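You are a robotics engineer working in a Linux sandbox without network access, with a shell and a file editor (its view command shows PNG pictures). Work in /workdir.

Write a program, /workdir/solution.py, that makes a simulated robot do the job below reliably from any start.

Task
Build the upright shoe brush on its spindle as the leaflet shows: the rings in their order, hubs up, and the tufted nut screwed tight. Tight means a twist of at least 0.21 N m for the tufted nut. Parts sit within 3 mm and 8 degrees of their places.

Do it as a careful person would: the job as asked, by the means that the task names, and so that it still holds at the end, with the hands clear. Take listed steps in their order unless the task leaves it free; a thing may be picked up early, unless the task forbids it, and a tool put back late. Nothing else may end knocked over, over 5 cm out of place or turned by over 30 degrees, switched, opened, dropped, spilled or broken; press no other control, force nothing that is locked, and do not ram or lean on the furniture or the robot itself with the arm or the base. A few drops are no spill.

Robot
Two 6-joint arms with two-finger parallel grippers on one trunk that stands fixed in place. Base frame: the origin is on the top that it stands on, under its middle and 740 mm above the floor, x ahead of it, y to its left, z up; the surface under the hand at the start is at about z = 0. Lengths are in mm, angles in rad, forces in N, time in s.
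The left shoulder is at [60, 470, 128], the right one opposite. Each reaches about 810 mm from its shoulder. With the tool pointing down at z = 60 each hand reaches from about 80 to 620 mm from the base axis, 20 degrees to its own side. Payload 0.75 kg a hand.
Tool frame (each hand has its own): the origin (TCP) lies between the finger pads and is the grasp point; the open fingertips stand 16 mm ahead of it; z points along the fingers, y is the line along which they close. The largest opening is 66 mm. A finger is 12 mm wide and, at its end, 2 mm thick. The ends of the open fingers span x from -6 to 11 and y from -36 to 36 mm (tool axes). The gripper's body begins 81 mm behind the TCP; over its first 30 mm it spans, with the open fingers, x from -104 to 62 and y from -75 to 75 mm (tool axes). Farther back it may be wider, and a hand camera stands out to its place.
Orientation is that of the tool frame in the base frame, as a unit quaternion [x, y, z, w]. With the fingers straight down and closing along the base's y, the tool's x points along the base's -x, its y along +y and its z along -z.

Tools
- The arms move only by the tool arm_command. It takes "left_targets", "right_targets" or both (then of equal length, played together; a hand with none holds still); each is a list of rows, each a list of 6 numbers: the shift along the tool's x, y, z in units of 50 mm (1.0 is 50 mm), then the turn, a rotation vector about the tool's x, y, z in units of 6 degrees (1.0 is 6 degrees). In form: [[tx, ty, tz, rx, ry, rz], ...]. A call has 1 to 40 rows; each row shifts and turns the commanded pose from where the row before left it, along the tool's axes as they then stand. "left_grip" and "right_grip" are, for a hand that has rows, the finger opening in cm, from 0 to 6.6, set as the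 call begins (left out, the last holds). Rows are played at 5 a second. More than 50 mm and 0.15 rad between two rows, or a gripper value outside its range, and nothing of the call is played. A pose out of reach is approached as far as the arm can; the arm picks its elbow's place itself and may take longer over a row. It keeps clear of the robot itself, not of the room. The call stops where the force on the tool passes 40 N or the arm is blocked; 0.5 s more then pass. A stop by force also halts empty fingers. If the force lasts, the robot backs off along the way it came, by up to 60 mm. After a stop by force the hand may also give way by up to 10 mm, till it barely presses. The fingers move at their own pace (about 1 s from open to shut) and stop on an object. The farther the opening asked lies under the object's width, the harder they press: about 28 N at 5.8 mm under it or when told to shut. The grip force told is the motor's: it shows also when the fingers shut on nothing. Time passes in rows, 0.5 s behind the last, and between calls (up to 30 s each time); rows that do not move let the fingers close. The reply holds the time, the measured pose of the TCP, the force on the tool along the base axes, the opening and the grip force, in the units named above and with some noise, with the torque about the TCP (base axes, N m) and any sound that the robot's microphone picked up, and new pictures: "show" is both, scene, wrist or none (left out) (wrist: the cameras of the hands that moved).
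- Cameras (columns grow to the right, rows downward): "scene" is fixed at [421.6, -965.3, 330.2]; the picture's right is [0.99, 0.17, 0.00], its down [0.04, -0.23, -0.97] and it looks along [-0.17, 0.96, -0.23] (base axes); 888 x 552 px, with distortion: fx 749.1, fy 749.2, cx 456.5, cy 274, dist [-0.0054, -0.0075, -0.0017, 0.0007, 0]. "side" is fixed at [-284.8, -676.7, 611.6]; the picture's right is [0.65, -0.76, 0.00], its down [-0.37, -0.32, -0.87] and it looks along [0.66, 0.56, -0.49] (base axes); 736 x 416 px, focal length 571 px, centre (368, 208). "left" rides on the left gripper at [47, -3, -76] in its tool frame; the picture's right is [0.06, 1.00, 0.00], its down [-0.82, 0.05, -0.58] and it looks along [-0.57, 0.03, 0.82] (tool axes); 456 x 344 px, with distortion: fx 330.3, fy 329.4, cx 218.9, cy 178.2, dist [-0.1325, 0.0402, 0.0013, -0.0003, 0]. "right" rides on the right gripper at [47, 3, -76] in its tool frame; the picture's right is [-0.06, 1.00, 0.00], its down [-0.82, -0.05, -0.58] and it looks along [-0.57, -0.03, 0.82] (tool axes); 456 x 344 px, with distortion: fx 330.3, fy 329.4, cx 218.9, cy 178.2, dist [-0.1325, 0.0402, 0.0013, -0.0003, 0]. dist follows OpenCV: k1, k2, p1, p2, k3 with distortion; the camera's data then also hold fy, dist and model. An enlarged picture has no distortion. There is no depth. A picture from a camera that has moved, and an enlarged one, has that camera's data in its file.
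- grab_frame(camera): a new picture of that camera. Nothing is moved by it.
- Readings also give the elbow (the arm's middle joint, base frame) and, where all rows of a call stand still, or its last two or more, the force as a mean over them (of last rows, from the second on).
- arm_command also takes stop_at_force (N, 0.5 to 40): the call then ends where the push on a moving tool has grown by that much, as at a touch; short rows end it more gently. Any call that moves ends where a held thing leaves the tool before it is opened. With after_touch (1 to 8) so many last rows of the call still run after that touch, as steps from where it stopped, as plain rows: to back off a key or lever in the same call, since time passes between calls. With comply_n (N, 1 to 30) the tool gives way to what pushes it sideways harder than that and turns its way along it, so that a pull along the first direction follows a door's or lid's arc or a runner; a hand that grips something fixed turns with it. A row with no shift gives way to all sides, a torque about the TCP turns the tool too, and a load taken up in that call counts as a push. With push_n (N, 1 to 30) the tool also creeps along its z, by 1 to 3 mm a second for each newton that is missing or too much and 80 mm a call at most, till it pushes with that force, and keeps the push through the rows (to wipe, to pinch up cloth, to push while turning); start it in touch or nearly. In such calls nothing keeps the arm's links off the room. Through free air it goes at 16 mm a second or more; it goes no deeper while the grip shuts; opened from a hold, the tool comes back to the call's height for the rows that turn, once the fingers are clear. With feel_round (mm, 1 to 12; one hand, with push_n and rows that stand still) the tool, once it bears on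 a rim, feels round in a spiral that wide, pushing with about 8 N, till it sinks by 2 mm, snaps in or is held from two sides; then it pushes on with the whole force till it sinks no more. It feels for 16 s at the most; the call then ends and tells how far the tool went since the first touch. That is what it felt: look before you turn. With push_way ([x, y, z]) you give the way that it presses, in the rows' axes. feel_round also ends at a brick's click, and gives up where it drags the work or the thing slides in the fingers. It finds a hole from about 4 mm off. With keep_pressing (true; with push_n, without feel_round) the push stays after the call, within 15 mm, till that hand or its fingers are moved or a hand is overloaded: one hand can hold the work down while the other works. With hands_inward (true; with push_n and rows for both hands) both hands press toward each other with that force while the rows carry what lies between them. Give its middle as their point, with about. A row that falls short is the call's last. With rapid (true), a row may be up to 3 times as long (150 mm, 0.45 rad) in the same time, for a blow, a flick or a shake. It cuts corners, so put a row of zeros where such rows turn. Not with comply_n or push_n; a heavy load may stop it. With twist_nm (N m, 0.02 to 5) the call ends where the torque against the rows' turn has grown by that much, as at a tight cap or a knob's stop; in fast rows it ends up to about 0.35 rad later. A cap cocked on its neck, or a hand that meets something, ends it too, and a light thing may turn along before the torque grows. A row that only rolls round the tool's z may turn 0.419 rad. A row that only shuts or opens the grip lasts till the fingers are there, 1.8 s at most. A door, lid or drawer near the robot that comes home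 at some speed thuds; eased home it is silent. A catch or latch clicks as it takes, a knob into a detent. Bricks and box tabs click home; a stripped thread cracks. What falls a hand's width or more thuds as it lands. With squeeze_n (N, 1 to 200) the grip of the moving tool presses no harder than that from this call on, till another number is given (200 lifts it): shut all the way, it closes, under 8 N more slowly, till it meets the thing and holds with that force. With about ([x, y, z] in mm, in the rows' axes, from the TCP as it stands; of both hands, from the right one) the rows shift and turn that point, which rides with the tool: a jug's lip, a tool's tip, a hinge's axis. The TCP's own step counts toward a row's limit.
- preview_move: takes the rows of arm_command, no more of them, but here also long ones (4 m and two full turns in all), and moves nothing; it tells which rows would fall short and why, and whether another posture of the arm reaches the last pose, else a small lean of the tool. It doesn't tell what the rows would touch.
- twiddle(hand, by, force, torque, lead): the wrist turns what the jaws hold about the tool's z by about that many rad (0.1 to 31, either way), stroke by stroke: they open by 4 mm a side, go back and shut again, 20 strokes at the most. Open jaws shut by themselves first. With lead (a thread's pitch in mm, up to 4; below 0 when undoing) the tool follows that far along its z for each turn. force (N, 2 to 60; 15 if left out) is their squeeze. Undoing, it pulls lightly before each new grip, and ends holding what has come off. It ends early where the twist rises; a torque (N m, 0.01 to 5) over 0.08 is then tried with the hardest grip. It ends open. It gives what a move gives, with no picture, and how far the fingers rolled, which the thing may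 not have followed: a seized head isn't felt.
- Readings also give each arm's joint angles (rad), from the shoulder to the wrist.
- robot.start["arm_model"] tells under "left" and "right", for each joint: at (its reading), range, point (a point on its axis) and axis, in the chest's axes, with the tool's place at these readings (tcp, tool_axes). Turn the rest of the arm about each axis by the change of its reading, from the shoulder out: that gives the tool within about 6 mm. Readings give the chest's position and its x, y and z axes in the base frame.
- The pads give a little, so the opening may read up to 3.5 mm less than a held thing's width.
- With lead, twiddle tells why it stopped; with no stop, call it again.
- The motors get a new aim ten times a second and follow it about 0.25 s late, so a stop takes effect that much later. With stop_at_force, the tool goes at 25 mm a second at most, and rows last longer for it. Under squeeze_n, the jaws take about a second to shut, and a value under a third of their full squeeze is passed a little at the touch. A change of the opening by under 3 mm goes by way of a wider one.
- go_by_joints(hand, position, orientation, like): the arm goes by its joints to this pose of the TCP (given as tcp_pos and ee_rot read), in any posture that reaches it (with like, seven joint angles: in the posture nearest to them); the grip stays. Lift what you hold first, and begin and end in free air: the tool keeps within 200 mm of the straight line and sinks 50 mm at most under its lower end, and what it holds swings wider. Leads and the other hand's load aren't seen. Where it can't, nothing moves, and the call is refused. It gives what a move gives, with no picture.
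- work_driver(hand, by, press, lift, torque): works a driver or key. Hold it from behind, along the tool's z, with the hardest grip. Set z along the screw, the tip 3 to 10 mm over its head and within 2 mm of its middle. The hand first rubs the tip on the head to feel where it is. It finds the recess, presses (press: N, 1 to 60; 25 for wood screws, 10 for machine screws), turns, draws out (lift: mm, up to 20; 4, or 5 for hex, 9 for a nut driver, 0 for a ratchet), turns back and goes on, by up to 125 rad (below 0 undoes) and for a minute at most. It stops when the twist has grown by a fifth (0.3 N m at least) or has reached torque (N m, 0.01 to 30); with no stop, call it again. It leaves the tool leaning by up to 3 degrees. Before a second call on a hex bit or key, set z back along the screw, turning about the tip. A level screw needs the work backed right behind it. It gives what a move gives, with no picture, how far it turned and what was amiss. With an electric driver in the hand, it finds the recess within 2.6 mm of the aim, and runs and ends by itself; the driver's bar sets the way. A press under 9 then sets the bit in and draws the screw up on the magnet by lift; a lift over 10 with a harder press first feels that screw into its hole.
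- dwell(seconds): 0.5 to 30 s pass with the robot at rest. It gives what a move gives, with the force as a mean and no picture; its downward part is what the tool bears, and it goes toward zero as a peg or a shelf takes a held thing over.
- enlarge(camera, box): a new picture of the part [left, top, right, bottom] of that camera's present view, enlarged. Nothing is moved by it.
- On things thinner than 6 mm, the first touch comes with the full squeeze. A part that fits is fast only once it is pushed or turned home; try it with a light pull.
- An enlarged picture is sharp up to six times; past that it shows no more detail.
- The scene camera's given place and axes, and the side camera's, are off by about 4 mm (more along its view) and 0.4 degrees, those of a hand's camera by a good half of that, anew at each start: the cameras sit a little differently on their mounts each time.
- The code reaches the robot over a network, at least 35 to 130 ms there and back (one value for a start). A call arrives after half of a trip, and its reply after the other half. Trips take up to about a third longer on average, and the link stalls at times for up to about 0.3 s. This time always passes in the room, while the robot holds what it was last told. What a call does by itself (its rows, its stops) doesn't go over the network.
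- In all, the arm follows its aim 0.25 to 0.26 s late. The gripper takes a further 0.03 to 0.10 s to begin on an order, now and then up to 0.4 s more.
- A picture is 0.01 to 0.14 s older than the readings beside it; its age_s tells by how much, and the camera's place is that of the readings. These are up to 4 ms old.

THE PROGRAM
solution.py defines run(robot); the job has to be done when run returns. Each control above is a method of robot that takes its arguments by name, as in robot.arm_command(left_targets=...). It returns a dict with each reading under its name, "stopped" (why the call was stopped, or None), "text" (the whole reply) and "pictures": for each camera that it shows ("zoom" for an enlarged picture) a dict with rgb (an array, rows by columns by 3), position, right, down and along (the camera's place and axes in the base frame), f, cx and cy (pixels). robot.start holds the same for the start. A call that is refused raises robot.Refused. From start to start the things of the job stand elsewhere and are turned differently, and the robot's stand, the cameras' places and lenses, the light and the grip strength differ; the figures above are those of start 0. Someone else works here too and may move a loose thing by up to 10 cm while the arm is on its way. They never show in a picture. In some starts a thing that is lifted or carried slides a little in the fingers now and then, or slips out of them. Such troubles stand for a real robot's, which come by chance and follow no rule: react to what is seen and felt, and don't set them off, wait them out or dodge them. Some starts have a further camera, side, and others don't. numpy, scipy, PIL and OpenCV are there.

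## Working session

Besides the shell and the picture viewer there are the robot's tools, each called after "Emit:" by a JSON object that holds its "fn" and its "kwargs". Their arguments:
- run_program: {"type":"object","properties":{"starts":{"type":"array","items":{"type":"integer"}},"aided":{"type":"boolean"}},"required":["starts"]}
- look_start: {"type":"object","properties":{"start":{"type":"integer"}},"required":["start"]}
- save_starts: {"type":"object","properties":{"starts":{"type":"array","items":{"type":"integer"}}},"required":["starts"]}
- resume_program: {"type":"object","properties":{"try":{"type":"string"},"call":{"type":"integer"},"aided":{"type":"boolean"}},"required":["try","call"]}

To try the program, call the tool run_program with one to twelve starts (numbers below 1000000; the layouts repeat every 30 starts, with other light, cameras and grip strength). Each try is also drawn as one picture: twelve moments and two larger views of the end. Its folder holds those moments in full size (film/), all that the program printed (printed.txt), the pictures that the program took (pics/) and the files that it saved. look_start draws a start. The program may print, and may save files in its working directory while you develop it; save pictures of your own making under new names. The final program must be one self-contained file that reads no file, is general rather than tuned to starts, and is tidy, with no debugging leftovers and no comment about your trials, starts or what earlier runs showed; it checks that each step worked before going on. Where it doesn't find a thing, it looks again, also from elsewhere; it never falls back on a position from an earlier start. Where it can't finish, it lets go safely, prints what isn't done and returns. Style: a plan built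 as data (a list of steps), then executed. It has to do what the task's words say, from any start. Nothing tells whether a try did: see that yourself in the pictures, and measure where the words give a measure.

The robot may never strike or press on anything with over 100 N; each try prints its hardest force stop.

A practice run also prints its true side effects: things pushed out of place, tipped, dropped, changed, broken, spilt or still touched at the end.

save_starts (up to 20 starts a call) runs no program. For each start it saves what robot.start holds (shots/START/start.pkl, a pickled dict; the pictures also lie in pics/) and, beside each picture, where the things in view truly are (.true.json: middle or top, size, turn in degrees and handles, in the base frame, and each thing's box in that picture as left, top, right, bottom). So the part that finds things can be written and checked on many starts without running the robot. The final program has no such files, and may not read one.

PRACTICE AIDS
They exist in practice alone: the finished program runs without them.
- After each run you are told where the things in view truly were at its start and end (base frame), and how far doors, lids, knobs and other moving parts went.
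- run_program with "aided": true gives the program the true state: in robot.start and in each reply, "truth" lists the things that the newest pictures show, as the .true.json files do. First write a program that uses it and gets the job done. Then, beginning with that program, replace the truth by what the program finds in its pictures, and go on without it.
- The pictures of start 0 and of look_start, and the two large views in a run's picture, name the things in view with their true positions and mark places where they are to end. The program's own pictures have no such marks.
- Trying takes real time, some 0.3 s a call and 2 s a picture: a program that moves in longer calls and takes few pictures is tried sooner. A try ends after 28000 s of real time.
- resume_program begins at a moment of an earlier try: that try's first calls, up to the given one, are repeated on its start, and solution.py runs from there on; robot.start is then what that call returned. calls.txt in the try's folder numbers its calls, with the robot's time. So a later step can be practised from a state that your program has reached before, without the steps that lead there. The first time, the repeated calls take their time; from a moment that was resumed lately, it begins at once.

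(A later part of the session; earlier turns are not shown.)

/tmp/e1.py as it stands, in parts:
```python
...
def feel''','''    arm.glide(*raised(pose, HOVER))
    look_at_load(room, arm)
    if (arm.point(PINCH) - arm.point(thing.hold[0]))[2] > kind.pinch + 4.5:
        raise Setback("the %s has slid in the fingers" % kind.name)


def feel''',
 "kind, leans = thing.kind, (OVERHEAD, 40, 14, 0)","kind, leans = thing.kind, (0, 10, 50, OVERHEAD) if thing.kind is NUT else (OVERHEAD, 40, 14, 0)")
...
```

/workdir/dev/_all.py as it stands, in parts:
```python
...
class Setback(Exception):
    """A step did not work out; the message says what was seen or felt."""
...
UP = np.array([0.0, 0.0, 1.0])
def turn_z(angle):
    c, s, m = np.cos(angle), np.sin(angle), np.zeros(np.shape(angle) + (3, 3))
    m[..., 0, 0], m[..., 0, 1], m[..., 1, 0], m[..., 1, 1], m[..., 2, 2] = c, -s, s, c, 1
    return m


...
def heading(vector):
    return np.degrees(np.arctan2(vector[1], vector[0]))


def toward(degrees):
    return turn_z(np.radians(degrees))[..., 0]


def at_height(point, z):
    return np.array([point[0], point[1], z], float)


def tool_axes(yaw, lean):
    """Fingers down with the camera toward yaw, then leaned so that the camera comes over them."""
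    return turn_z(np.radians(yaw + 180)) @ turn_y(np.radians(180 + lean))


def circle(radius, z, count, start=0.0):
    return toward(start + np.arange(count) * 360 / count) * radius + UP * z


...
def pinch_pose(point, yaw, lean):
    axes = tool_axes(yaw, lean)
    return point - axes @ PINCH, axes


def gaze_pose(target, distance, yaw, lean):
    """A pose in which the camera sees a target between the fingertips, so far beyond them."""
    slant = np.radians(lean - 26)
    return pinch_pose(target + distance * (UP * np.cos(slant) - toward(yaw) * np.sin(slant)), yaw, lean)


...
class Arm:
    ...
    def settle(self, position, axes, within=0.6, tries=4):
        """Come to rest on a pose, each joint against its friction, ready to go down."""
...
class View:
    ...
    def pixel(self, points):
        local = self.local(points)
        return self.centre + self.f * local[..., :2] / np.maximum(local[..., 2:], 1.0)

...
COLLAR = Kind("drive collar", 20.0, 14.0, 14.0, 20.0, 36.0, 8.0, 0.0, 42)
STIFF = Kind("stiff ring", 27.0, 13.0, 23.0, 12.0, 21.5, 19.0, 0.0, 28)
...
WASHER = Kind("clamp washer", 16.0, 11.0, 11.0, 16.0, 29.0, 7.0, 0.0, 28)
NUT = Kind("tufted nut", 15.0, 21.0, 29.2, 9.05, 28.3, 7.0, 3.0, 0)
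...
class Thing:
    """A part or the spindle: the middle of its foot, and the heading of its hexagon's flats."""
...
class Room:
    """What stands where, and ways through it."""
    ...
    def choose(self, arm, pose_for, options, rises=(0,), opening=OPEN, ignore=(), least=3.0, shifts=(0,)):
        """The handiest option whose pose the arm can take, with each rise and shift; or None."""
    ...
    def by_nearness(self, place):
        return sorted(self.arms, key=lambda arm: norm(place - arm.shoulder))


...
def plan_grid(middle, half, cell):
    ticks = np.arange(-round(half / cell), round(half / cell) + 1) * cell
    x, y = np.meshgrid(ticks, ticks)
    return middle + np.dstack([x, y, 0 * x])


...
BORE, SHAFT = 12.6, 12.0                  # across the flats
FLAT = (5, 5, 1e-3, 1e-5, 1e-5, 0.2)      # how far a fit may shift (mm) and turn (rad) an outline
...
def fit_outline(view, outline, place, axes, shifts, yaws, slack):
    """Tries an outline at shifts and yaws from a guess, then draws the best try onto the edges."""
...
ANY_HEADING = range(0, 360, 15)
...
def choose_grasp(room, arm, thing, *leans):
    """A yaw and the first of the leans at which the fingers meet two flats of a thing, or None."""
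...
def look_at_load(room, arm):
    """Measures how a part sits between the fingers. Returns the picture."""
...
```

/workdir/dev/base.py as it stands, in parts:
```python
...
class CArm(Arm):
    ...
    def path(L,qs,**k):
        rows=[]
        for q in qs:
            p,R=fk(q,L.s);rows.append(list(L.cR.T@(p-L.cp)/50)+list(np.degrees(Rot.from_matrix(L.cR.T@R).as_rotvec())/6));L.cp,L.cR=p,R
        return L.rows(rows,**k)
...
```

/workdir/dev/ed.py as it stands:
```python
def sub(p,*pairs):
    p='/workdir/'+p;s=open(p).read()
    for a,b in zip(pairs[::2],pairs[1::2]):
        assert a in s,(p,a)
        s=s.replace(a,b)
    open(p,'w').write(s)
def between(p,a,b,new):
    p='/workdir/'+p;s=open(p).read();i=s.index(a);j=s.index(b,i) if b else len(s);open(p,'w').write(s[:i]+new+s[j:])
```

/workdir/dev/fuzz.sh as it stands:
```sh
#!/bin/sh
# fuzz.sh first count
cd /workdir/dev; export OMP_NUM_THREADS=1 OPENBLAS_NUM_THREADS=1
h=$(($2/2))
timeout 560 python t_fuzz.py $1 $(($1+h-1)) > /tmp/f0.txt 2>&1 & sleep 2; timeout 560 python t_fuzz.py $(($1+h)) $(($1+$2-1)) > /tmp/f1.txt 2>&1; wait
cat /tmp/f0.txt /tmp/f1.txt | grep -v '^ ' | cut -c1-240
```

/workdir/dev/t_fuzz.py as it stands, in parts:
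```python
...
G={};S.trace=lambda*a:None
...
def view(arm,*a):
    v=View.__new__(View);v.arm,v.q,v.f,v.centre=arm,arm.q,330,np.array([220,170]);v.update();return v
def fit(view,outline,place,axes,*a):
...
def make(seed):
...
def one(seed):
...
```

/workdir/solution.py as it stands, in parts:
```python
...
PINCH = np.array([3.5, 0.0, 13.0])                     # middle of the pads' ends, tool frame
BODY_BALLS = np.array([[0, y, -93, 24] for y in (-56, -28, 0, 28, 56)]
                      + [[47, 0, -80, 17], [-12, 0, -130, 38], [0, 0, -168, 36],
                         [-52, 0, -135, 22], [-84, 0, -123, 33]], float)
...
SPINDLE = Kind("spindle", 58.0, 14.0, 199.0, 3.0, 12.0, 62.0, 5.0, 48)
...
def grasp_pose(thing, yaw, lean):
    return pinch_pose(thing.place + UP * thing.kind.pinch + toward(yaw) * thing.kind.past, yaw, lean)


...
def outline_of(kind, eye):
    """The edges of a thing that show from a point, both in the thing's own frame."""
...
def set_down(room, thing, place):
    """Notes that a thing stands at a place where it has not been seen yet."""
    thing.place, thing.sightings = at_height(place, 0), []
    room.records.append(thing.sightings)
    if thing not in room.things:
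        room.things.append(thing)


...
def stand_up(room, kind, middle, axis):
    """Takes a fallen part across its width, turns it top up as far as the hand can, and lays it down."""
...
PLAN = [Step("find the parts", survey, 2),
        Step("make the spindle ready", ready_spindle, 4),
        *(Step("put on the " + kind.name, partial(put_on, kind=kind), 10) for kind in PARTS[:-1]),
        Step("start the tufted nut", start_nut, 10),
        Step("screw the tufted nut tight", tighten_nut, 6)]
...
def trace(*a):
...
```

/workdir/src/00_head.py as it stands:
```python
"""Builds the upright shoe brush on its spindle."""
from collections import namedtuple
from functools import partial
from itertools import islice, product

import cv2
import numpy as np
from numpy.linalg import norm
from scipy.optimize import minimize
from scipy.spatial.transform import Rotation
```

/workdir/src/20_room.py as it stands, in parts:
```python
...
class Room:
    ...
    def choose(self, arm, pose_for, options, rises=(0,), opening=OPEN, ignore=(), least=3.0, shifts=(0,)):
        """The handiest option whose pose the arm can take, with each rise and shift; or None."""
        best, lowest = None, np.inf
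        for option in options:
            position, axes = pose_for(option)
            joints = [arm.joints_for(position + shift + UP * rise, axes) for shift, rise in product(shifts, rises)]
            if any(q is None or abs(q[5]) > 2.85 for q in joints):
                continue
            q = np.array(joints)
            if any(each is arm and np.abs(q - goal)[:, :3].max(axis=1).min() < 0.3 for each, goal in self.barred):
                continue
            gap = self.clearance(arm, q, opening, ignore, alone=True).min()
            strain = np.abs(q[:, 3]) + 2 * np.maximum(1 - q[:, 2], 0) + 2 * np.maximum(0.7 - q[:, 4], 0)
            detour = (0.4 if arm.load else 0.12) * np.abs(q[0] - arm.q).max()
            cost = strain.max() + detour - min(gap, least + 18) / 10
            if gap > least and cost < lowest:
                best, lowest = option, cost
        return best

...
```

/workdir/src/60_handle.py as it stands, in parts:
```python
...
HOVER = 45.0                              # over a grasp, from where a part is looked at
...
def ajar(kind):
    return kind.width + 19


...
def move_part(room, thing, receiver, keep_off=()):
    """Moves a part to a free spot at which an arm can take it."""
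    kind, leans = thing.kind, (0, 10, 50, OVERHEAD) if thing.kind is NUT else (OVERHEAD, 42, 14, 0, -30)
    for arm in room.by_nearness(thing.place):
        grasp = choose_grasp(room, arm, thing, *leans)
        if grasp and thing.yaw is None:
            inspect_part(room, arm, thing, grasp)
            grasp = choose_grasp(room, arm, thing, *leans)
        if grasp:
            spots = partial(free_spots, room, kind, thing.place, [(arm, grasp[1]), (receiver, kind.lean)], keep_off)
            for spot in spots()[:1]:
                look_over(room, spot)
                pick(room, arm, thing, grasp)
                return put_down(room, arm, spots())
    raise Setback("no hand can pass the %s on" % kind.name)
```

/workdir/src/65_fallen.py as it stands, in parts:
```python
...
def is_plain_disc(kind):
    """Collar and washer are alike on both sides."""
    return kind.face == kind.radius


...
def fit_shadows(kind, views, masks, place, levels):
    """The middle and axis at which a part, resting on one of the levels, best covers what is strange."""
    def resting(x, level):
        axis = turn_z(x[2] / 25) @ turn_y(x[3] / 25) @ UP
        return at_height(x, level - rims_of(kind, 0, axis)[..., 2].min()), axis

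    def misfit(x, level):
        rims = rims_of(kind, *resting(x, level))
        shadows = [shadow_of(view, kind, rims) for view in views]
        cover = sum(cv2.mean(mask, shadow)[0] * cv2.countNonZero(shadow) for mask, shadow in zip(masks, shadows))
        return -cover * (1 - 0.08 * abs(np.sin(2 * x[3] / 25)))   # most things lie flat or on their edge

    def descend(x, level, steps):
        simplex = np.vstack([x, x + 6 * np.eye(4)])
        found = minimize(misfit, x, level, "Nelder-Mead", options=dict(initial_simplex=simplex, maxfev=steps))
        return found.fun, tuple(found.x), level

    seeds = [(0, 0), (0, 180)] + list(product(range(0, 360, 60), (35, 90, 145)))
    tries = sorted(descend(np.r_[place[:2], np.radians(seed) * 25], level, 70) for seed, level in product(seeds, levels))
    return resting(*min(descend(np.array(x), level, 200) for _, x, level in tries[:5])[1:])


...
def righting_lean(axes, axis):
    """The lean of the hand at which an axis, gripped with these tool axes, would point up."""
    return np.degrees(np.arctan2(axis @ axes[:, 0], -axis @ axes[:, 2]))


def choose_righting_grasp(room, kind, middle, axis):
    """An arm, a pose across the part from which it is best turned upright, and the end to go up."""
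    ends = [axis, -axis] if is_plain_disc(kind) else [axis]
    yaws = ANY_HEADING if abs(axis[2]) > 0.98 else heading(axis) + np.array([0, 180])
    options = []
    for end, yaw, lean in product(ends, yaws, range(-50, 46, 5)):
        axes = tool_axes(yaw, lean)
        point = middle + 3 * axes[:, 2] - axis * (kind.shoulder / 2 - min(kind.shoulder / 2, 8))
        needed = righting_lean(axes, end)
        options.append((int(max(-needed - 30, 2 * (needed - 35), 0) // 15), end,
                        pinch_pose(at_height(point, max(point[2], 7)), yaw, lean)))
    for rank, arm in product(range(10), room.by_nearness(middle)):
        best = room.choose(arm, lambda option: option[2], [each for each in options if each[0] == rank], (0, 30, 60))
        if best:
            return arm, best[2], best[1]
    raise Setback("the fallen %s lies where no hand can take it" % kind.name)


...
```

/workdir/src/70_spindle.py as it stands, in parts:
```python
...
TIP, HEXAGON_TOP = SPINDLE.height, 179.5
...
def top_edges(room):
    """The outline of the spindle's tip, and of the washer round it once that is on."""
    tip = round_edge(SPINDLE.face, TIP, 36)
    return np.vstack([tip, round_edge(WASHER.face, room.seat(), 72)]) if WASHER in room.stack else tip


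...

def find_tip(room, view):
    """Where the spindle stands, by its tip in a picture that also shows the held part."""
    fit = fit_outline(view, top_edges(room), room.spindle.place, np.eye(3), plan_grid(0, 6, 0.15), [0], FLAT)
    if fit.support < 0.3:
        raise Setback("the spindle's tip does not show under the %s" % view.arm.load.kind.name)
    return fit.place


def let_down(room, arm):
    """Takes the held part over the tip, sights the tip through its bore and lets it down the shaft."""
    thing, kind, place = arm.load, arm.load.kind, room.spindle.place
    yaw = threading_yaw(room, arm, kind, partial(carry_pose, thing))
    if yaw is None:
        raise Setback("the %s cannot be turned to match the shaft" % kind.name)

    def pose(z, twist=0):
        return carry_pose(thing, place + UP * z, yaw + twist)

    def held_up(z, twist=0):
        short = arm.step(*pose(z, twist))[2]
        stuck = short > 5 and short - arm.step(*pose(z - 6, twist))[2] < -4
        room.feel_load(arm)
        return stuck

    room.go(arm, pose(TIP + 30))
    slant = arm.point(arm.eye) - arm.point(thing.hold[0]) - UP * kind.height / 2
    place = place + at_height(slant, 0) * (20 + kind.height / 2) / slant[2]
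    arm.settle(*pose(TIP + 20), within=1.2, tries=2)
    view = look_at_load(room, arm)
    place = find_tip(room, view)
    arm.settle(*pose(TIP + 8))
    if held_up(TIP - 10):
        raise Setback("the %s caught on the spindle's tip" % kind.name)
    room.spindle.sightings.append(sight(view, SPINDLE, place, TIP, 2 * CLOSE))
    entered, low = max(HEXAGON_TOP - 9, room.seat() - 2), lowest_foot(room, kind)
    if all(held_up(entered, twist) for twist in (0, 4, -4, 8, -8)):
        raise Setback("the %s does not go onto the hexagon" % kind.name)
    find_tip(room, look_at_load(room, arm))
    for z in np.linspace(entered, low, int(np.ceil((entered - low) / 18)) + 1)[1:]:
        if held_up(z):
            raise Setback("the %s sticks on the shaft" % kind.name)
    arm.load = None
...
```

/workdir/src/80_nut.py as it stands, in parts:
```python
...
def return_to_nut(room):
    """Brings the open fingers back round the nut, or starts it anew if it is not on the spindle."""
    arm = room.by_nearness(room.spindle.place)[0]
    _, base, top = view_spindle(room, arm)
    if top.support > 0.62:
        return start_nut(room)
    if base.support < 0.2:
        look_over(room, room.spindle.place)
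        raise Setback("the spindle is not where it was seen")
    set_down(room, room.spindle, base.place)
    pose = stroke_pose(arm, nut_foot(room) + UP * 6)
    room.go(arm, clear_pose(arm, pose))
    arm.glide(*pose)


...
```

```bash
cd /workdir && python - <<'E'
import sys; sys.path.insert(0,'dev')
from ed import *
between('src/70_spindle.py','def find_tip','def let_down','''def find_tip(room, view):
    """Where the spindle stands, by its tip in a picture that also shows the held part."""
    thing, (position, tool) = view.arm.load, view.tool
    for z in () if thing.kind is NUT else (0, thing.kind.height):   # a corner of the bore could pass for the tip
        corners = position + (thing.hold[0] + circle(BORE / np.sqrt(3), z, 6, 30) @ thing.hold[1].T) @ tool.T
        cv2.polylines(view.grain, [np.int32(view.pixel(corners).round())], True, (0, 0), 5)
    fit = fit_outline(view, top_edges(room), room.spindle.place, np.eye(3), plan_grid(0, 6, 0.15), [0], FLAT)
    if fit.support < 0.27:
        raise Setback("the spindle's tip does not show under the %s" % thing.kind.name)
    return fit.place


''')
between('src/70_spindle.py','    slant = arm.point(arm.eye)','    arm.settle(*pose(TIP + 8))','''    slant = arm.point(arm.eye) - arm.point(thing.hold[0]) - UP * kind.height / 2
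    for _ in range(3):
        expected, place = place, place + at_height(slant, 0) * (20 + kind.height / 2) / slant[2]
        arm.settle(*pose(TIP + 20), within=1.2, tries=2)
        view = look_at_load(room, arm)
        place = find_tip(room, view)
        if norm(place - expected) < 1.5:
            break
''')
between('src/65_fallen.py','    ends = [axis, -axis] if','        best = room.choose','''    ends, options = [axis, -axis] if is_plain_disc(kind) else [axis], []
    for end, yaw, lean in product(ends, heading(axis) + ANY_HEADING, range(-50, 46, 5)):
        axes = tool_axes(yaw, lean)
        point = middle + 3 * axes[:, 2] - axis * (kind.shoulder / 2 - min(kind.shoulder / 2, 8))
        needed, askew = righting_lean(axes, end), abs(axes[:, 1] @ axis)
        rank = max(-needed - 30, 2 * (needed - 35), 0) // 15 if askew < 0.2 else 10 + askew // 0.25
        options.append((rank, end, pinch_pose(at_height(point, max(point[2], 7)), yaw, lean)))
    for rank, arm in product(range(15), room.by_nearness(middle)):
''')
sub('src/80_nut.py','top.support > 0.62','top.support > 0.58')
E
cat > dev/t_map.py <<'E'
# which resting places against fixtures have a grasp
from t_fuzz import *
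from collections import Counter
C=Counter();bad=[]
for seed in range(int(sys.argv[1]),int(sys.argv[2])):
    room,rng=make(seed);room.things=[room.spindle];G['room']=room
    for kind in (COLLAR,STIFF,WASHER,NUT):
        r=kind.radius;c,a=room.leaflet
        spots={'leaflet':c+turn_z(np.radians(a))@[-r,-rng.uniform(0,420),0],'leafside':c+turn_z(np.radians(a))@[rng.uniform(0,170),r,0],
         'plateL':at_height(room.arms[0].shoulder,0)+toward(rng.uniform(-100,10))*(102+r),'plateR':at_height(room.arms[1].shoulder,0)+toward(rng.uniform(-10,100))*(102+r),
         'mast':toward(rng.uniform(-90,90))*(48+r),'wall':np.array([room.walls[0]-r,rng.uniform(c[1]+40,500),0]),'base':room.spindle.place+toward(rng.uniform(0,360))*(58+r)}
        for name,p in spots.items():
            th=Thing(kind,p,rng.uniform(0,60));leans=(0,10,50,28) if kind is NUT else (28,42,14,0,-30)
            up=any(choose_grasp(room,arm,th,*leans) for arm in room.arms)
            res=[up]
            for axis,z in((UP,kind.shoulder/2),(-UP,kind.height-kind.shoulder/2),(toward(rng.uniform(0,360)),r)):
                try: choose_righting_grasp(room,kind,p+UP*z,axis);res.append(True)
                except Setback: res.append(False)
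            see=sum(any(room.choose(arm,lambda o:gaze_pose(p,120,*o),[(side+off+180*(lean>26),lean) for off in(-30,-15,0,15,30) for lean in(-8,0,50,60)],least=20) for arm in room.arms) for side in(0,120,240))
            C[name,kind.name]+=np.array([1]+res+[see>0,see>1],int)
print('n upright fish inverted edge see1 see2')
for k in sorted(C):print(k,C[k])
E
cd dev; time python t_map.py 0 8
```

```text
n upright fish inverted edge see1 see2
('base', 'clamp washer') [8 6 6 6 6 8 7]
('base', 'drive collar') [8 8 8 8 8 8 8]
('base', 'stiff ring') [8 8 8 7 8 8 8]
('base', 'tufted nut') [8 7 7 8 7 8 8]
('leaflet', 'clamp washer') [8 8 8 8 8 8 8]
('leaflet', 'drive collar') [8 8 8 8 8 8 8]
('leaflet', 'stiff ring') [8 8 8 8 8 8 8]
('leaflet', 'tufted nut') [8 8 8 8 8 8 8]
('leafside', 'clamp washer') [8 2 3 3 3 8 1]
('leafside', 'drive collar') [8 6 7 7 6 8 5]
('leafside', 'stiff ring') [8 4 6 6 6 7 1]
('leafside', 'tufted nut') [8 3 4 4 3 7 1]
('mast', 'clamp washer') [8 6 8 8 8 8 7]
('mast', 'drive collar') [8 8 8 8 8 8 8]
('mast', 'stiff ring') [8 8 8 8 8 8 8]
('mast', 'tufted nut') [8 6 8 8 8 8 6]
('plateL', 'clamp washer') [8 8 8 8 8 8 8]
('plateL', 'drive collar') [8 8 8 8 8 8 8]
('plateL', 'stiff ring') [8 8 8 8 8 8 8]
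('plateL', 'tufted nut') [8 6 8 8 8 8 8]
('plateR', 'clamp washer') [8 7 8 8 8 8 8]
('plateR', 'drive collar') [8 8 8 8 8 8 8]
('plateR', 'stiff ring') [8 8 8 8 8 8 8]
('plateR', 'tufted nut') [8 7 8 8 8 8 8]
('wall', 'clamp washer') [8 5 6 6 6 8 2]
('wall', 'drive collar') [8 6 6 6 6 8 4]
('wall', 'stiff ring') [8 7 8 8 8 8 4]
('wall', 'tufted nut') [8 5 7 7 7 8 5]
real	1m30.357s
user	1m30.288s
sys	0m0.064s
```

```bash
cd /workdir && python - <<'E'
import sys; sys.path.insert(0,'dev')
from ed import *
sub('src/60_handle.py','''    raise Setback("no hand can pass the %s on" % kind.name)
''','''    room.things.remove(thing)             # it is hemmed in, so it is taken like a fallen part
    room.missed_at, thing.yaw = thing.place, None
    set_down(room, thing, stand_up(room, kind, thing.place + UP * kind.shoulder / 2, UP))
''')
E
cat > dev/build.sh <<'E'
#!/bin/sh
# dev/build.sh [extra files]: concatenates src/*.py (+ extras) into solution.py; with no extras the trace lines are stripped
cd /workdir
if [ $# = 0 ]; then cat src/*.py | grep -v '^ *trace(' > solution.py; else cat src/*.py "$@" > solution.py; fi
python -c "import ast;ast.parse(open('solution.py').read())" && wc -l solution.py
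E
dev/build.sh; python dev/lint.py; cat dev/lint.py | head -40; awk 'length>120{print FILENAME":"FNR": "$0}' src/*.py
```

```text
1759 solution.py
# crude check of solution.py: undefined names, wrong argument counts, unused names, long lines
import ast,builtins,sys,re
src=open(sys.argv[1] if len(sys.argv)>1 else '/workdir/solution.py').read().split('# ======== development')[0];t=ast.parse(src)
defs={n.name:n for n in t.body if isinstance(n,ast.FunctionDef)};meths={}
for c in t.body:
    if isinstance(c,ast.ClassDef):
        for m in c.body:
            if isinstance(m,ast.FunctionDef):meths.setdefault(m.name,[]).append(m)
def stored(n):return {x.id for x in ast.walk(n) if isinstance(x,ast.Name) and not isinstance(x.ctx,ast.Load)}|{x.arg for x in ast.walk(n) if isinstance(x,ast.arg)}|{x.name for x in ast.walk(n) if isinstance(x,(ast.FunctionDef,ast.ExceptHandler))}
G=set(dir(builtins))|{'trace'}
for n in t.body:
    if isinstance(n,(ast.FunctionDef,ast.ClassDef)):G.add(n.name)
    elif isinstance(n,(ast.Import,ast.ImportFrom)):G|={a.asname or a.name for a in n.names}
    else:G|=stored(n)
for f in list(defs.values())+sum(meths.values(),[]):
    L=stored(f);used={x.id for x in ast.walk(f) if isinstance(x,ast.Name) and isinstance(x.ctx,ast.Load)}
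    for x in used-L-G:print('undefined',x,'in',f.name)
    for x in L-used-{f.name,'_','self',None}:print('unused local',x,'in',f.name)
def fits(f,c,skip):
    a=f.args;n=len(a.args)-skip;g=len(c.args)
    return (g<=n or a.vararg) and g+len(c.keywords)>=n-len(a.defaults) and (a.kwarg or all(k.arg in[x.arg for x in a.args] for k in c.keywords))
for c in ast.walk(t):
    if isinstance(c,ast.Call) and not any(isinstance(a,ast.Starred) for a in c.args):
        if isinstance(c.func,ast.Name) and c.func.id in defs and not fits(defs[c.func.id],c,0):print('args',c.func.id,c.lineno)
        if isinstance(c.func,ast.Attribute) and c.func.attr in meths and not ast.unparse(c.func).startswith('np.') and not any(fits(m,c,1) for m in meths[c.func.attr]):print('args',c.func.attr,c.lineno)
attrs={x.attr for x in ast.walk(t) if isinstance(x,ast.Attribute) and not isinstance(x.ctx,ast.Load)}|set(meths)
for x in ast.walk(t):
    if isinstance(x,ast.Attribute) and isinstance(x.value,ast.Name) and x.value.id in('room','arm','self','view','thing','spindle','nut') and x.attr not in attrs:print('attr',x.attr,x.lineno)
for g in (G-set(dir(builtins))-{'run','trace'})|set(meths)-{'__init__'}:
    if len(re.findall(r'\b%s\b'%g,src))<2:print('unused',g)
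src/60_handle.py:24:         yaw = room.choose(arm, lambda yaw: grasp_pose(thing, yaw, lean), yaws, (0, 20, HOVER), ajar(thing.kind), [thing])
src/65_fallen.py:78:     tries = sorted(descend(np.r_[place[:2], np.radians(seed) * 25], level, 70) for seed, level in product(seeds, levels))
src/65_fallen.py:148:     height = max(2 - np.min((held - PINCH) @ upward), 6 - np.min((BODY_BALLS[:, :3] - PINCH) @ upward - BODY_BALLS[:, 3]))
src/70_spindle.py:26:     base = fit_outline(view, outline_of(SPINDLE, view.position - place), place, np.eye(3), plan_grid(0, 24, 1), [0], FLAT)
```

```bash
cd /workdir && python - <<'E'
import sys; sys.path.insert(0,'dev')
from ed import *
sub('src/60_handle.py','''        yaw = room.choose(arm, lambda yaw: grasp_pose(thing, yaw, lean), yaws, (0, 20, HOVER), ajar(thing.kind), [thing])
''','''        yaw = room.choose(arm, partial(grasp_pose, thing, lean=lean), yaws, (0, 20, HOVER), ajar(thing.kind), [thing])
''')
sub('src/65_fallen.py','''    seeds = [(0, 0), (0, 180)] + list(product(range(0, 360, 60), (35, 90, 145)))
    tries = sorted(descend(np.r_[place[:2], np.radians(seed) * 25], level, 70) for seed, level in product(seeds, levels))
''','''    seeds = 25 * np.radians([(0, 0), (0, 180), *product(range(0, 360, 60), (35, 90, 145))])
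    tries = sorted(descend(np.r_[place[:2], seed], level, 70) for seed, level in product(seeds, levels))
''','''    height = max(2 - np.min((held - PINCH) @ upward), 6 - np.min((BODY_BALLS[:, :3] - PINCH) @ upward - BODY_BALLS[:, 3]))
''','''    height = PINCH @ upward + max(2 - np.min(held @ upward), 6 - np.min(BODY_BALLS[:, :3] @ upward - BODY_BALLS[:, 3]))
''')
sub('src/70_spindle.py','''    base = fit_outline(view, outline_of(SPINDLE, view.position - place), place, np.eye(3), plan_grid(0, 24, 1), [0], FLAT)
''','''    outline = outline_of(SPINDLE, view.position - place)
    base = fit_outline(view, outline, place, np.eye(3), plan_grid(0, 24, 1), [0], FLAT)
''')
sub('src/00_head.py','''"""Builds the upright shoe brush on its spindle."""''','''"""Builds the upright shoe brush on its spindle.

The hands' cameras find the parts, and the same pictures calibrate the soft arms. Each part is taken
by two flats, the spindle's tip is sighted through its bore, and the part is let down the shaft. The
tufted nut is then run down and tightened by feel. The list of steps, PLAN, stands at the end.
Lengths are in mm; yaws and leans are in degrees, joints in rad.
"""''')
E
dev/build.sh; python dev/lint.py; awk 'length>120{print FILENAME":"FNR": "$0}' solution.py; grep -n "trace\|truth\|open(" solution.py; GAP=-3 dev/fuzz.sh 2000 140
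```

```text
1766 solution.py
Traceback (most recent call last):
AttributeError: 'View' object has no attribute 'grain'
Traceback (most recent call last):
AttributeError: 'View' object has no attribute 'grain'
```

```bash
cd /workdir && sed -i 's/np.array(\[220,170\]);v.update()/np.array([220,170]);v.grain=np.zeros((9,9,2),np.float32);v.update()/' dev/t_fuzz.py; GAP=-3 dev/fuzz.sh 2000 200
```

```text
2060 ok spindle->453,234@7 (-14.2, 'pick:16', 'fixture', 'ball20', [119, 389, 8]) 1s {}
2071 ok fibre ring->72,-314@0 (14.1, 'offer_nut:3', 'spindle', 'ball23', [266, 102, 219]) 7s {'put on the soft ring: the left arm has no free way': 1}
2101 FAIL spindle->342,156@0 (12.3, 'follow:1', 'fixture', 'ball19', [-144, 24, 259]) 16s {'put on the soft ring: the left arm has no free way': 6, 'put on the soft ring: the left hand cannot look at the spindle': 4, 'park the left arm has 
2120 ok fibre ring->164,-235@2 (-3.9, 'pick:16', 'fixture', 'ball20', [117, 376, 17]) 2s {}
2131 ok spindle->175,88@8 (14.1, 'offer_nut:3', 'spindle', 'ball25', [177, 106, 219]) 6s {'put on the soft ring: the left arm has no free way': 1}
2180 ok spindle->340,223@7 (-15.2, 'pick:16', 'fixture', 'ball20', [130, 400, 8]) 1s {}
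```

```bash
cd /workdir/dev && cat > _t.py <<'E'
from t_fuzz import *
_f=Room.find_way
def f(s,arm,goal):
    try:r=_f(s,arm,goal)
    except Setback: print('NOWAY',arm.side,arm.q,goal,arm.pose(goal)[0],file=sys.stderr);raise
    if len(r)>1: print('way',arm.side,arm.q,r,arm.pose(goal)[0],bool(arm.load),sys._getframe(3).f_code.co_name,file=sys.stderr)
    return r
Room.find_way=f
for s in(2101,2071): room=one(s);print([(t.kind.name,t.place) for t in make(s)[0].things])
E
python _t.py 2>&1 | cut -c1-330
```

```text
way left [ 0.78 -0.13  1.78  0.13  1.06  2.76] [array([ 0.86, -0.1 ,  1.66,  0.16,  1.09,  2.74]), array([1.3 , 0.66, 0.98, 0.16, 1.02, 2.75]), array([1.33, 0.81, 0.93, 0.12, 0.96, 2.77])] [ 197.86 -162.77   73.84] False inspect_part
way left [1.33 0.81 0.93 0.12 0.96 2.77] [array([1.35, 0.77, 0.86, 0.18, 1.03, 2.69]), array([1.29, 0.88, 0.64, 0.36, 1.25, 2.24]), array([1.25, 0.96, 0.65, 0.35, 1.23, 2.2 ])] [ 202.08 -163.8    73.84] False inspect_part
way left [ 0.78 -0.13  1.78  0.13  1.06  2.76] [array([ 0.78, -0.17,  1.72,  0.1 ,  1.16,  2.56]), array([1.22, 0.51, 1.16, 0.28, 1.67, 0.93]), array([1.34, 0.73, 1.08, 0.34, 1.7 , 0.72])] [106.9   -5.27  73.84] False inspect_part
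way left [ 0.78 -0.13  1.78  0.13  1.06  2.76] [array([ 0.85, -0.14,  1.67,  0.13,  1.23,  2.46]), array([1.31, 0.36, 1.45, 0.04, 1.73, 0.23]), array([ 1.36,  0.49,  1.5 ,  0.01,  1.67, -0.03])] [139.97 100.92  73.84] False inspect_part
way left [ 1.37  0.26  1.3  -0.83  1.84 -1.46] [array([ 1.36,  0.16,  1.31, -0.74,  1.81, -1.6 ]), array([ 1.02, -0.14,  1.68, -0.26,  1.21, -2.63]), array([ 0.95, -0.12,  1.76, -0.23,  1.09, -2.74])] [334.12 161.49 240.84] False view_from_above
way left [ 0.95 -0.12  1.76 -0.23  1.09 -2.74] [array([ 0.82, -0.23,  1.79, -0.15,  1.17, -2.42]), array([ 0.53, -0.2 ,  2.24,  0.05,  1.43, -0.26]), array([ 0.59, -0.08,  2.32,  0.02,  1.42, -0.03])] [212.46 364.64  73.84] False inspect_part
way left [ 1.37  0.26  1.3  -0.83  1.84 -1.46] [array([ 1.36,  0.16,  1.31, -0.74,  1.81, -1.6 ]), array([ 1.02, -0.14,  1.68, -0.26,  1.21, -2.63]), array([ 0.95, -0.12,  1.76, -0.23,  1.09, -2.74])] [334.12 161.49 240.84] False view_from_above
way left [ 0.95 -0.12  1.76 -0.23  1.09 -2.74] [array([ 0.92, -0.2 ,  1.71, -0.18,  1.21, -2.76]), array([ 0.48, -0.39,  1.58,  0.01,  1.86, -2.76]), array([ 0.4 , -0.35,  1.6 ,  0.  ,  1.9 , -2.74])] [283.2  374.58 330.71] False go
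way left [ 0.4  -0.35  1.6   0.    1.9  -2.74] [array([ 0.52, -0.33,  1.56,  0.06,  1.83, -2.25]), array([1.24, 0.34, 1.49, 0.33, 0.93, 1.81]), array([1.31, 0.48, 1.52, 0.33, 0.77, 2.34])] [162.38 -71.12  73.84] False inspect_part
way left [ 0.78 -0.13  1.78  0.13  1.06  2.76] [array([ 2.44,  0.02,  1.4 , -0.34,  1.99, -1.55]), array([ 2.01,  0.76,  1.03, -0.51,  1.37, -1.64])] [-84.18 -67.82  73.84] False inspect_part
NOWAY left [ 2.01  0.76  1.03 -0.51  1.37 -1.64] [ 0.4  -0.35  1.6   0.    1.9  -1.64] [283.2  374.58 330.71]
NOWAY left [ 2.01  0.76  1.03 -0.51  1.37 -1.64] [ 1.37  0.26  1.3  -0.83  1.84 -1.46] [278.16 119.98 279.08]
NOWAY left [ 2.01  0.76  1.03 -0.51  1.37 -1.64] [ 1.33 -0.31  1.96 -0.8   1.17 -1.96] [270.79 175.99 279.08]
NOWAY left [ 2.01  0.76  1.03 -0.51  1.37 -1.64] [ 1.32  0.48  0.97 -0.83  2.07 -1.4 ] [289.89 104.69 279.08]
NOWAY left [ 2.01  0.76  1.03 -0.51  1.37 -1.64] [ 0.42 -0.39  2.03  0.71  1.05  1.96] [322.98 228.19 279.08]
NOWAY left [ 2.01  0.76  1.03 -0.51  1.37 -1.64] [0.3  0.16 1.44 0.81 1.73 1.34] [378.99 220.81 279.08]
NOWAY left [ 2.01  0.76  1.03 -0.51  1.37 -1.64] [ 0.4  -0.35  1.6   0.    1.9  -1.64] [283.2  374.58 330.71]
2101 FAIL spindle->342,156@0 (12.3, 'follow:1', 'fixture', 'ball19', [-144, 24, 259]) 16s {'put on the soft ring: the left arm has no free way': 6, 'put on the soft ring: the left hand cannot look at the spindle': 4, 'park the left arm has no free way': 1}
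way left [ 1.   -0.06  1.67  0.14  1.1   2.79] [array([ 0.97, -0.15,  1.63,  0.16,  1.23,  2.77]), array([ 0.49, -0.38,  1.57,  0.05,  1.87,  2.77]), array([ 0.4 , -0.35,  1.6 ,  0.  ,  1.9 ,  2.79])] [281.43 371.82 321.78] False go
way right [1.36 0.59 1.44 0.04 1.78 0.08] [array([1.37, 0.52, 1.41, 0.1 , 1.82, 0.09]), array([1.26, 0.49, 1.48, 0.28, 1.76, 0.33]), array([1.21, 0.54, 1.52, 0.27, 1.7 , 0.38])] [ 129.28 -132.64   60.32] False inspect_part
way right [ 1.27  0.33  1.24 -0.23  0.8  -2.74] [array([ 1.21,  0.21,  1.24, -0.18,  0.96, -2.76]), array([ 0.52, -0.34,  1.53,  0.01,  1.84, -2.76]), array([ 0.4 , -0.35,  1.6 ,  0.  ,  1.9 , -2.74])] [ 267.27 -386.62  323.88] False go
way left [ 1.   -0.06  1.67  0.14  1.1   2.79] [array([ 1.06, -0.2 ,  1.56,  0.26,  1.22,  2.49]), array([1.3 , 0.26, 1.36, 0.23, 1.7 , 0.45]), array([1.3 , 0.52, 1.42, 0.11, 1.71, 0.24])] [135.02  88.98  73.84] False inspect_part
way left [ 1.   -0.06  1.67  0.14  1.1   2.79] [array([ 0.97, -0.15,  1.63,  0.16,  1.23,  2.77]), array([ 0.49, -0.38,  1.57,  0.05,  1.87,  2.77]), array([ 0.4 , -0.35,  1.6 ,  0.  ,  1.9 ,  2.79])] [281.43 371.82 321.78] False go
way right [ 1.33  0.62  1.23 -0.11  1.7  -0.2 ] [array([ 1.26,  0.47,  1.28, -0.09,  1.78, -0.23]), array([ 0.4 , -0.35,  1.6 ,  0.  ,  1.9 , -0.2 ])] [ 267.27 -386.62  323.88] False go
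way left [ 0.4  -0.35  1.6   0.    1.9   2.79] [array([1.39, 0.19, 1.37, 0.22, 1.1 , 2.95]), array([1.3 , 0.47, 1.5 , 0.17, 0.74, 2.76])] [180.   -70.81  73.84] False inspect_part
way left [ 1.   -0.06  1.67  0.14  1.1   2.79] [array([ 1.06, -0.02,  1.54,  0.17,  1.15,  2.78]), array([1.31, 0.73, 0.8 , 0.15, 1.12, 2.82]), array([1.31, 0.89, 0.75, 0.11, 1.07, 2.85])] [ 199.16 -173.68   73.84] False inspect_part
NOWAY left [ 1.   -0.06  1.67  0.14  1.1   2.79] [ 1.98  0.84  0.84 -0.51  1.46 -1.63] [-85.75 -87.04  73.84]
way left [0.55 0.25 1.28 0.81 1.79 1.44] [array([0.63, 0.16, 1.29, 0.78, 1.77, 1.56]), array([ 0.98, -0.09,  1.59,  0.24,  1.22,  2.64]), array([ 1.  , -0.06,  1.67,  0.14,  1.1 ,  2.79])] [265.91  93.21 240.84] False view_from_above
way left [ 1.   -0.06  1.67  0.14  1.1   2.79] [array([ 0.97, -0.15,  1.63,  0.16,  1.23,  2.77]), array([ 0.49, -0.38,  1.57,  0.05,  1.87,  2.77]), array([ 0.4 , -0.35,  1.6 ,  0.  ,  1.9 ,  2.79])] [281.43 371.82 321.78] False go
way right [ 0.4  -0.35  1.6   0.    1.9  -0.2 ] [array([ 1.01, -0.46,  1.53, -0.12,  2.1 , -0.23]), array([ 2.33,  0.26,  1.34, -0.32,  2.1 , -0.46]), array([ 2.05,  0.54,  1.37, -0.25,  1.59, -0.49])] [-85.75 -87.04  73.84] False inspect_part
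way right [ 2.05  0.54  1.37 -0.25  1.59 -0.49] [array([ 2.27,  0.24,  1.37, -0.19,  1.71, -0.77]), array([ 1.7 , -0.31,  1.56, -0.09,  1.37, -2.61]), array([ 1.33, -0.14,  1.61, -0.12,  1.17, -2.8 ])] [175.58 -87.66 280.15] False look_over
way right [ 1.33 -0.14  1.61 -0.12  1.17 -2.8 ] [array([ 1.52, -0.27,  1.7 , -0.26,  1.44, -2.43]), array([ 2.18,  0.11,  1.79, -0.56,  1.47, -1.04]), array([ 2.16,  0.34,  1.72, -0.49,  1.21, -1.07])] [-86.52 -94.53  73.84] False inspect_part
way right [ 2.16  0.34  1.72 -0.49  1.21 -1.07] [array([ 2.5 , -0.31,  1.51, -0.69,  1.65, -1.16]), array([ 1.84, -0.07,  1.12, -0.38,  2.04, -0.46]), array([ 1.33,  0.62,  1.23, -0.11,  1.7 , -0.2 ])] [180.   -70.81  73.84] True put_down
way right [ 1.33  0.62  1.23 -0.11  1.7  -0.2 ] [array([ 1.26,  0.47,  1.28, -0.09,  1.78, -0.23]), array([ 0.4 , -0.35,  1.6 ,  0.  ,  1.9 , -0.2 ])] [ 267.27 -386.62  323.88] False go
way left [ 0.4  -0.35  1.6   0.    1.9   2.79] [array([1.39, 0.19, 1.37, 0.22, 1.1 , 2.95]), array([1.3 , 0.47, 1.5 , 0.17, 0.74, 2.76])] [180.   -70.81  73.84] False inspect_part
way left [ 1.   -0.06  1.67  0.14  1.1   2.79] [array([ 1.04, -0.05,  1.53,  0.18,  1.27,  2.6 ]), array([1.29, 0.55, 1.08, 0.39, 1.7 , 1.17]), array([1.3 , 0.7 , 1.1 , 0.4 , 1.63, 1.  ])] [104.   -17.03  73.84] False inspect_part
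way left [ 1.   -0.06  1.67  0.14  1.1   2.79] [array([ 0.94, -0.14,  1.75,  0.22,  1.13,  2.51]), array([ 0.66, -0.17,  2.26,  0.14,  1.41,  0.35]), array([ 0.64, -0.09,  2.3 ,  0.04,  1.45,  0.09])] [197.45 353.68  73.84] False inspect_part
way left [ 1.   -0.06  1.67  0.14  1.1   2.79] [array([ 1.07, -0.24,  1.62,  0.25,  1.19,  2.47]), array([ 1.39, -0.06,  1.9 ,  0.16,  1.49,  0.3 ]), array([1.4 , 0.16, 2.02, 0.03, 1.48, 0.08])] [ 92.28 214.55  61.84] False inspect_part
way left [ 0.4  -0.35  1.6   0.    1.9   2.02] [array([1.25, 0.34, 1.03, 0.19, 1.47, 2.44]), array([ 1.37,  0.65,  1.14, -0.02,  1.39,  2.68])] [160.13 -39.52  65.  ] False inspect_part
[('spindle', array([275.01,  93.04,   0.  ])), ('soft ring', array([204.49, 369.23,   0.  ])), ('tufted nut', array([ 168.65, -343.89,    0.  ])), ('fibre ring', array([98.94, -0.68,  0.  ])), ('clamp washer', array([100.89, 237.45,   0.  ])), ('fibre ring', array([ 122.33, -254.88,    0.  ])), ('drive collar', array([ 121.65, -
2071 ok fibre ring->72,-314@0 (14.1, 'offer_nut:3', 'spindle', 'ball23', [266, 102, 219]) 7s {'put on the soft ring: the left arm has no free way': 1}
[('soft ring', array([-77.79, -91.63,   0.  ])), ('spindle', array([268.29,  84.33,   0.  ])), ('drive collar', array([ 121.65, -140.97,    0.  ])), ('fibre ring', array([ 126.16, -268.03,    0.  ])), ('fibre ring', array([ 95.12, -14.65,   0.  ])), ('soft ring', array([189.49, 358.27,   0.  ])), ('stiff ring', array([130.43,  9
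```

```bash
cd /workdir && python - <<'E'
import sys; sys.path.insert(0,'dev')
from ed import *
sub('src/20_room.py','''            if any(q is None or abs(q[5]) > 2.85 for q in joints):
''','''            behind_mast = position[0] < 0 < position[1] * arm.sign
            if behind_mast or any(q is None or abs(q[5]) > 2.85 for q in joints):
''')
E
cd dev; export OMP_NUM_THREADS=1 OPENBLAS_NUM_THREADS=1; cat > _t.py <<'E'
from t_fuzz import *
for s in range(int(sys.argv[1]),int(sys.argv[2])): one(s*30+1)
E
(timeout 560 python _t.py 60 110 > /tmp/a.txt 2>&1 &  sleep 2; timeout 560 python _t.py 110 160 > /tmp/b.txt 2>&1; wait); cut -c1-300 /tmp/a.txt /tmp/b.txt
```

```text
(no output)
```

```bash
cd /workdir && dev/build.sh; python dev/lint.py; awk 'length>120' solution.py; grep -c "trace\|truth" solution.py; cp solution.py keep/sol035.py
```

```text
1767 solution.py
0
```

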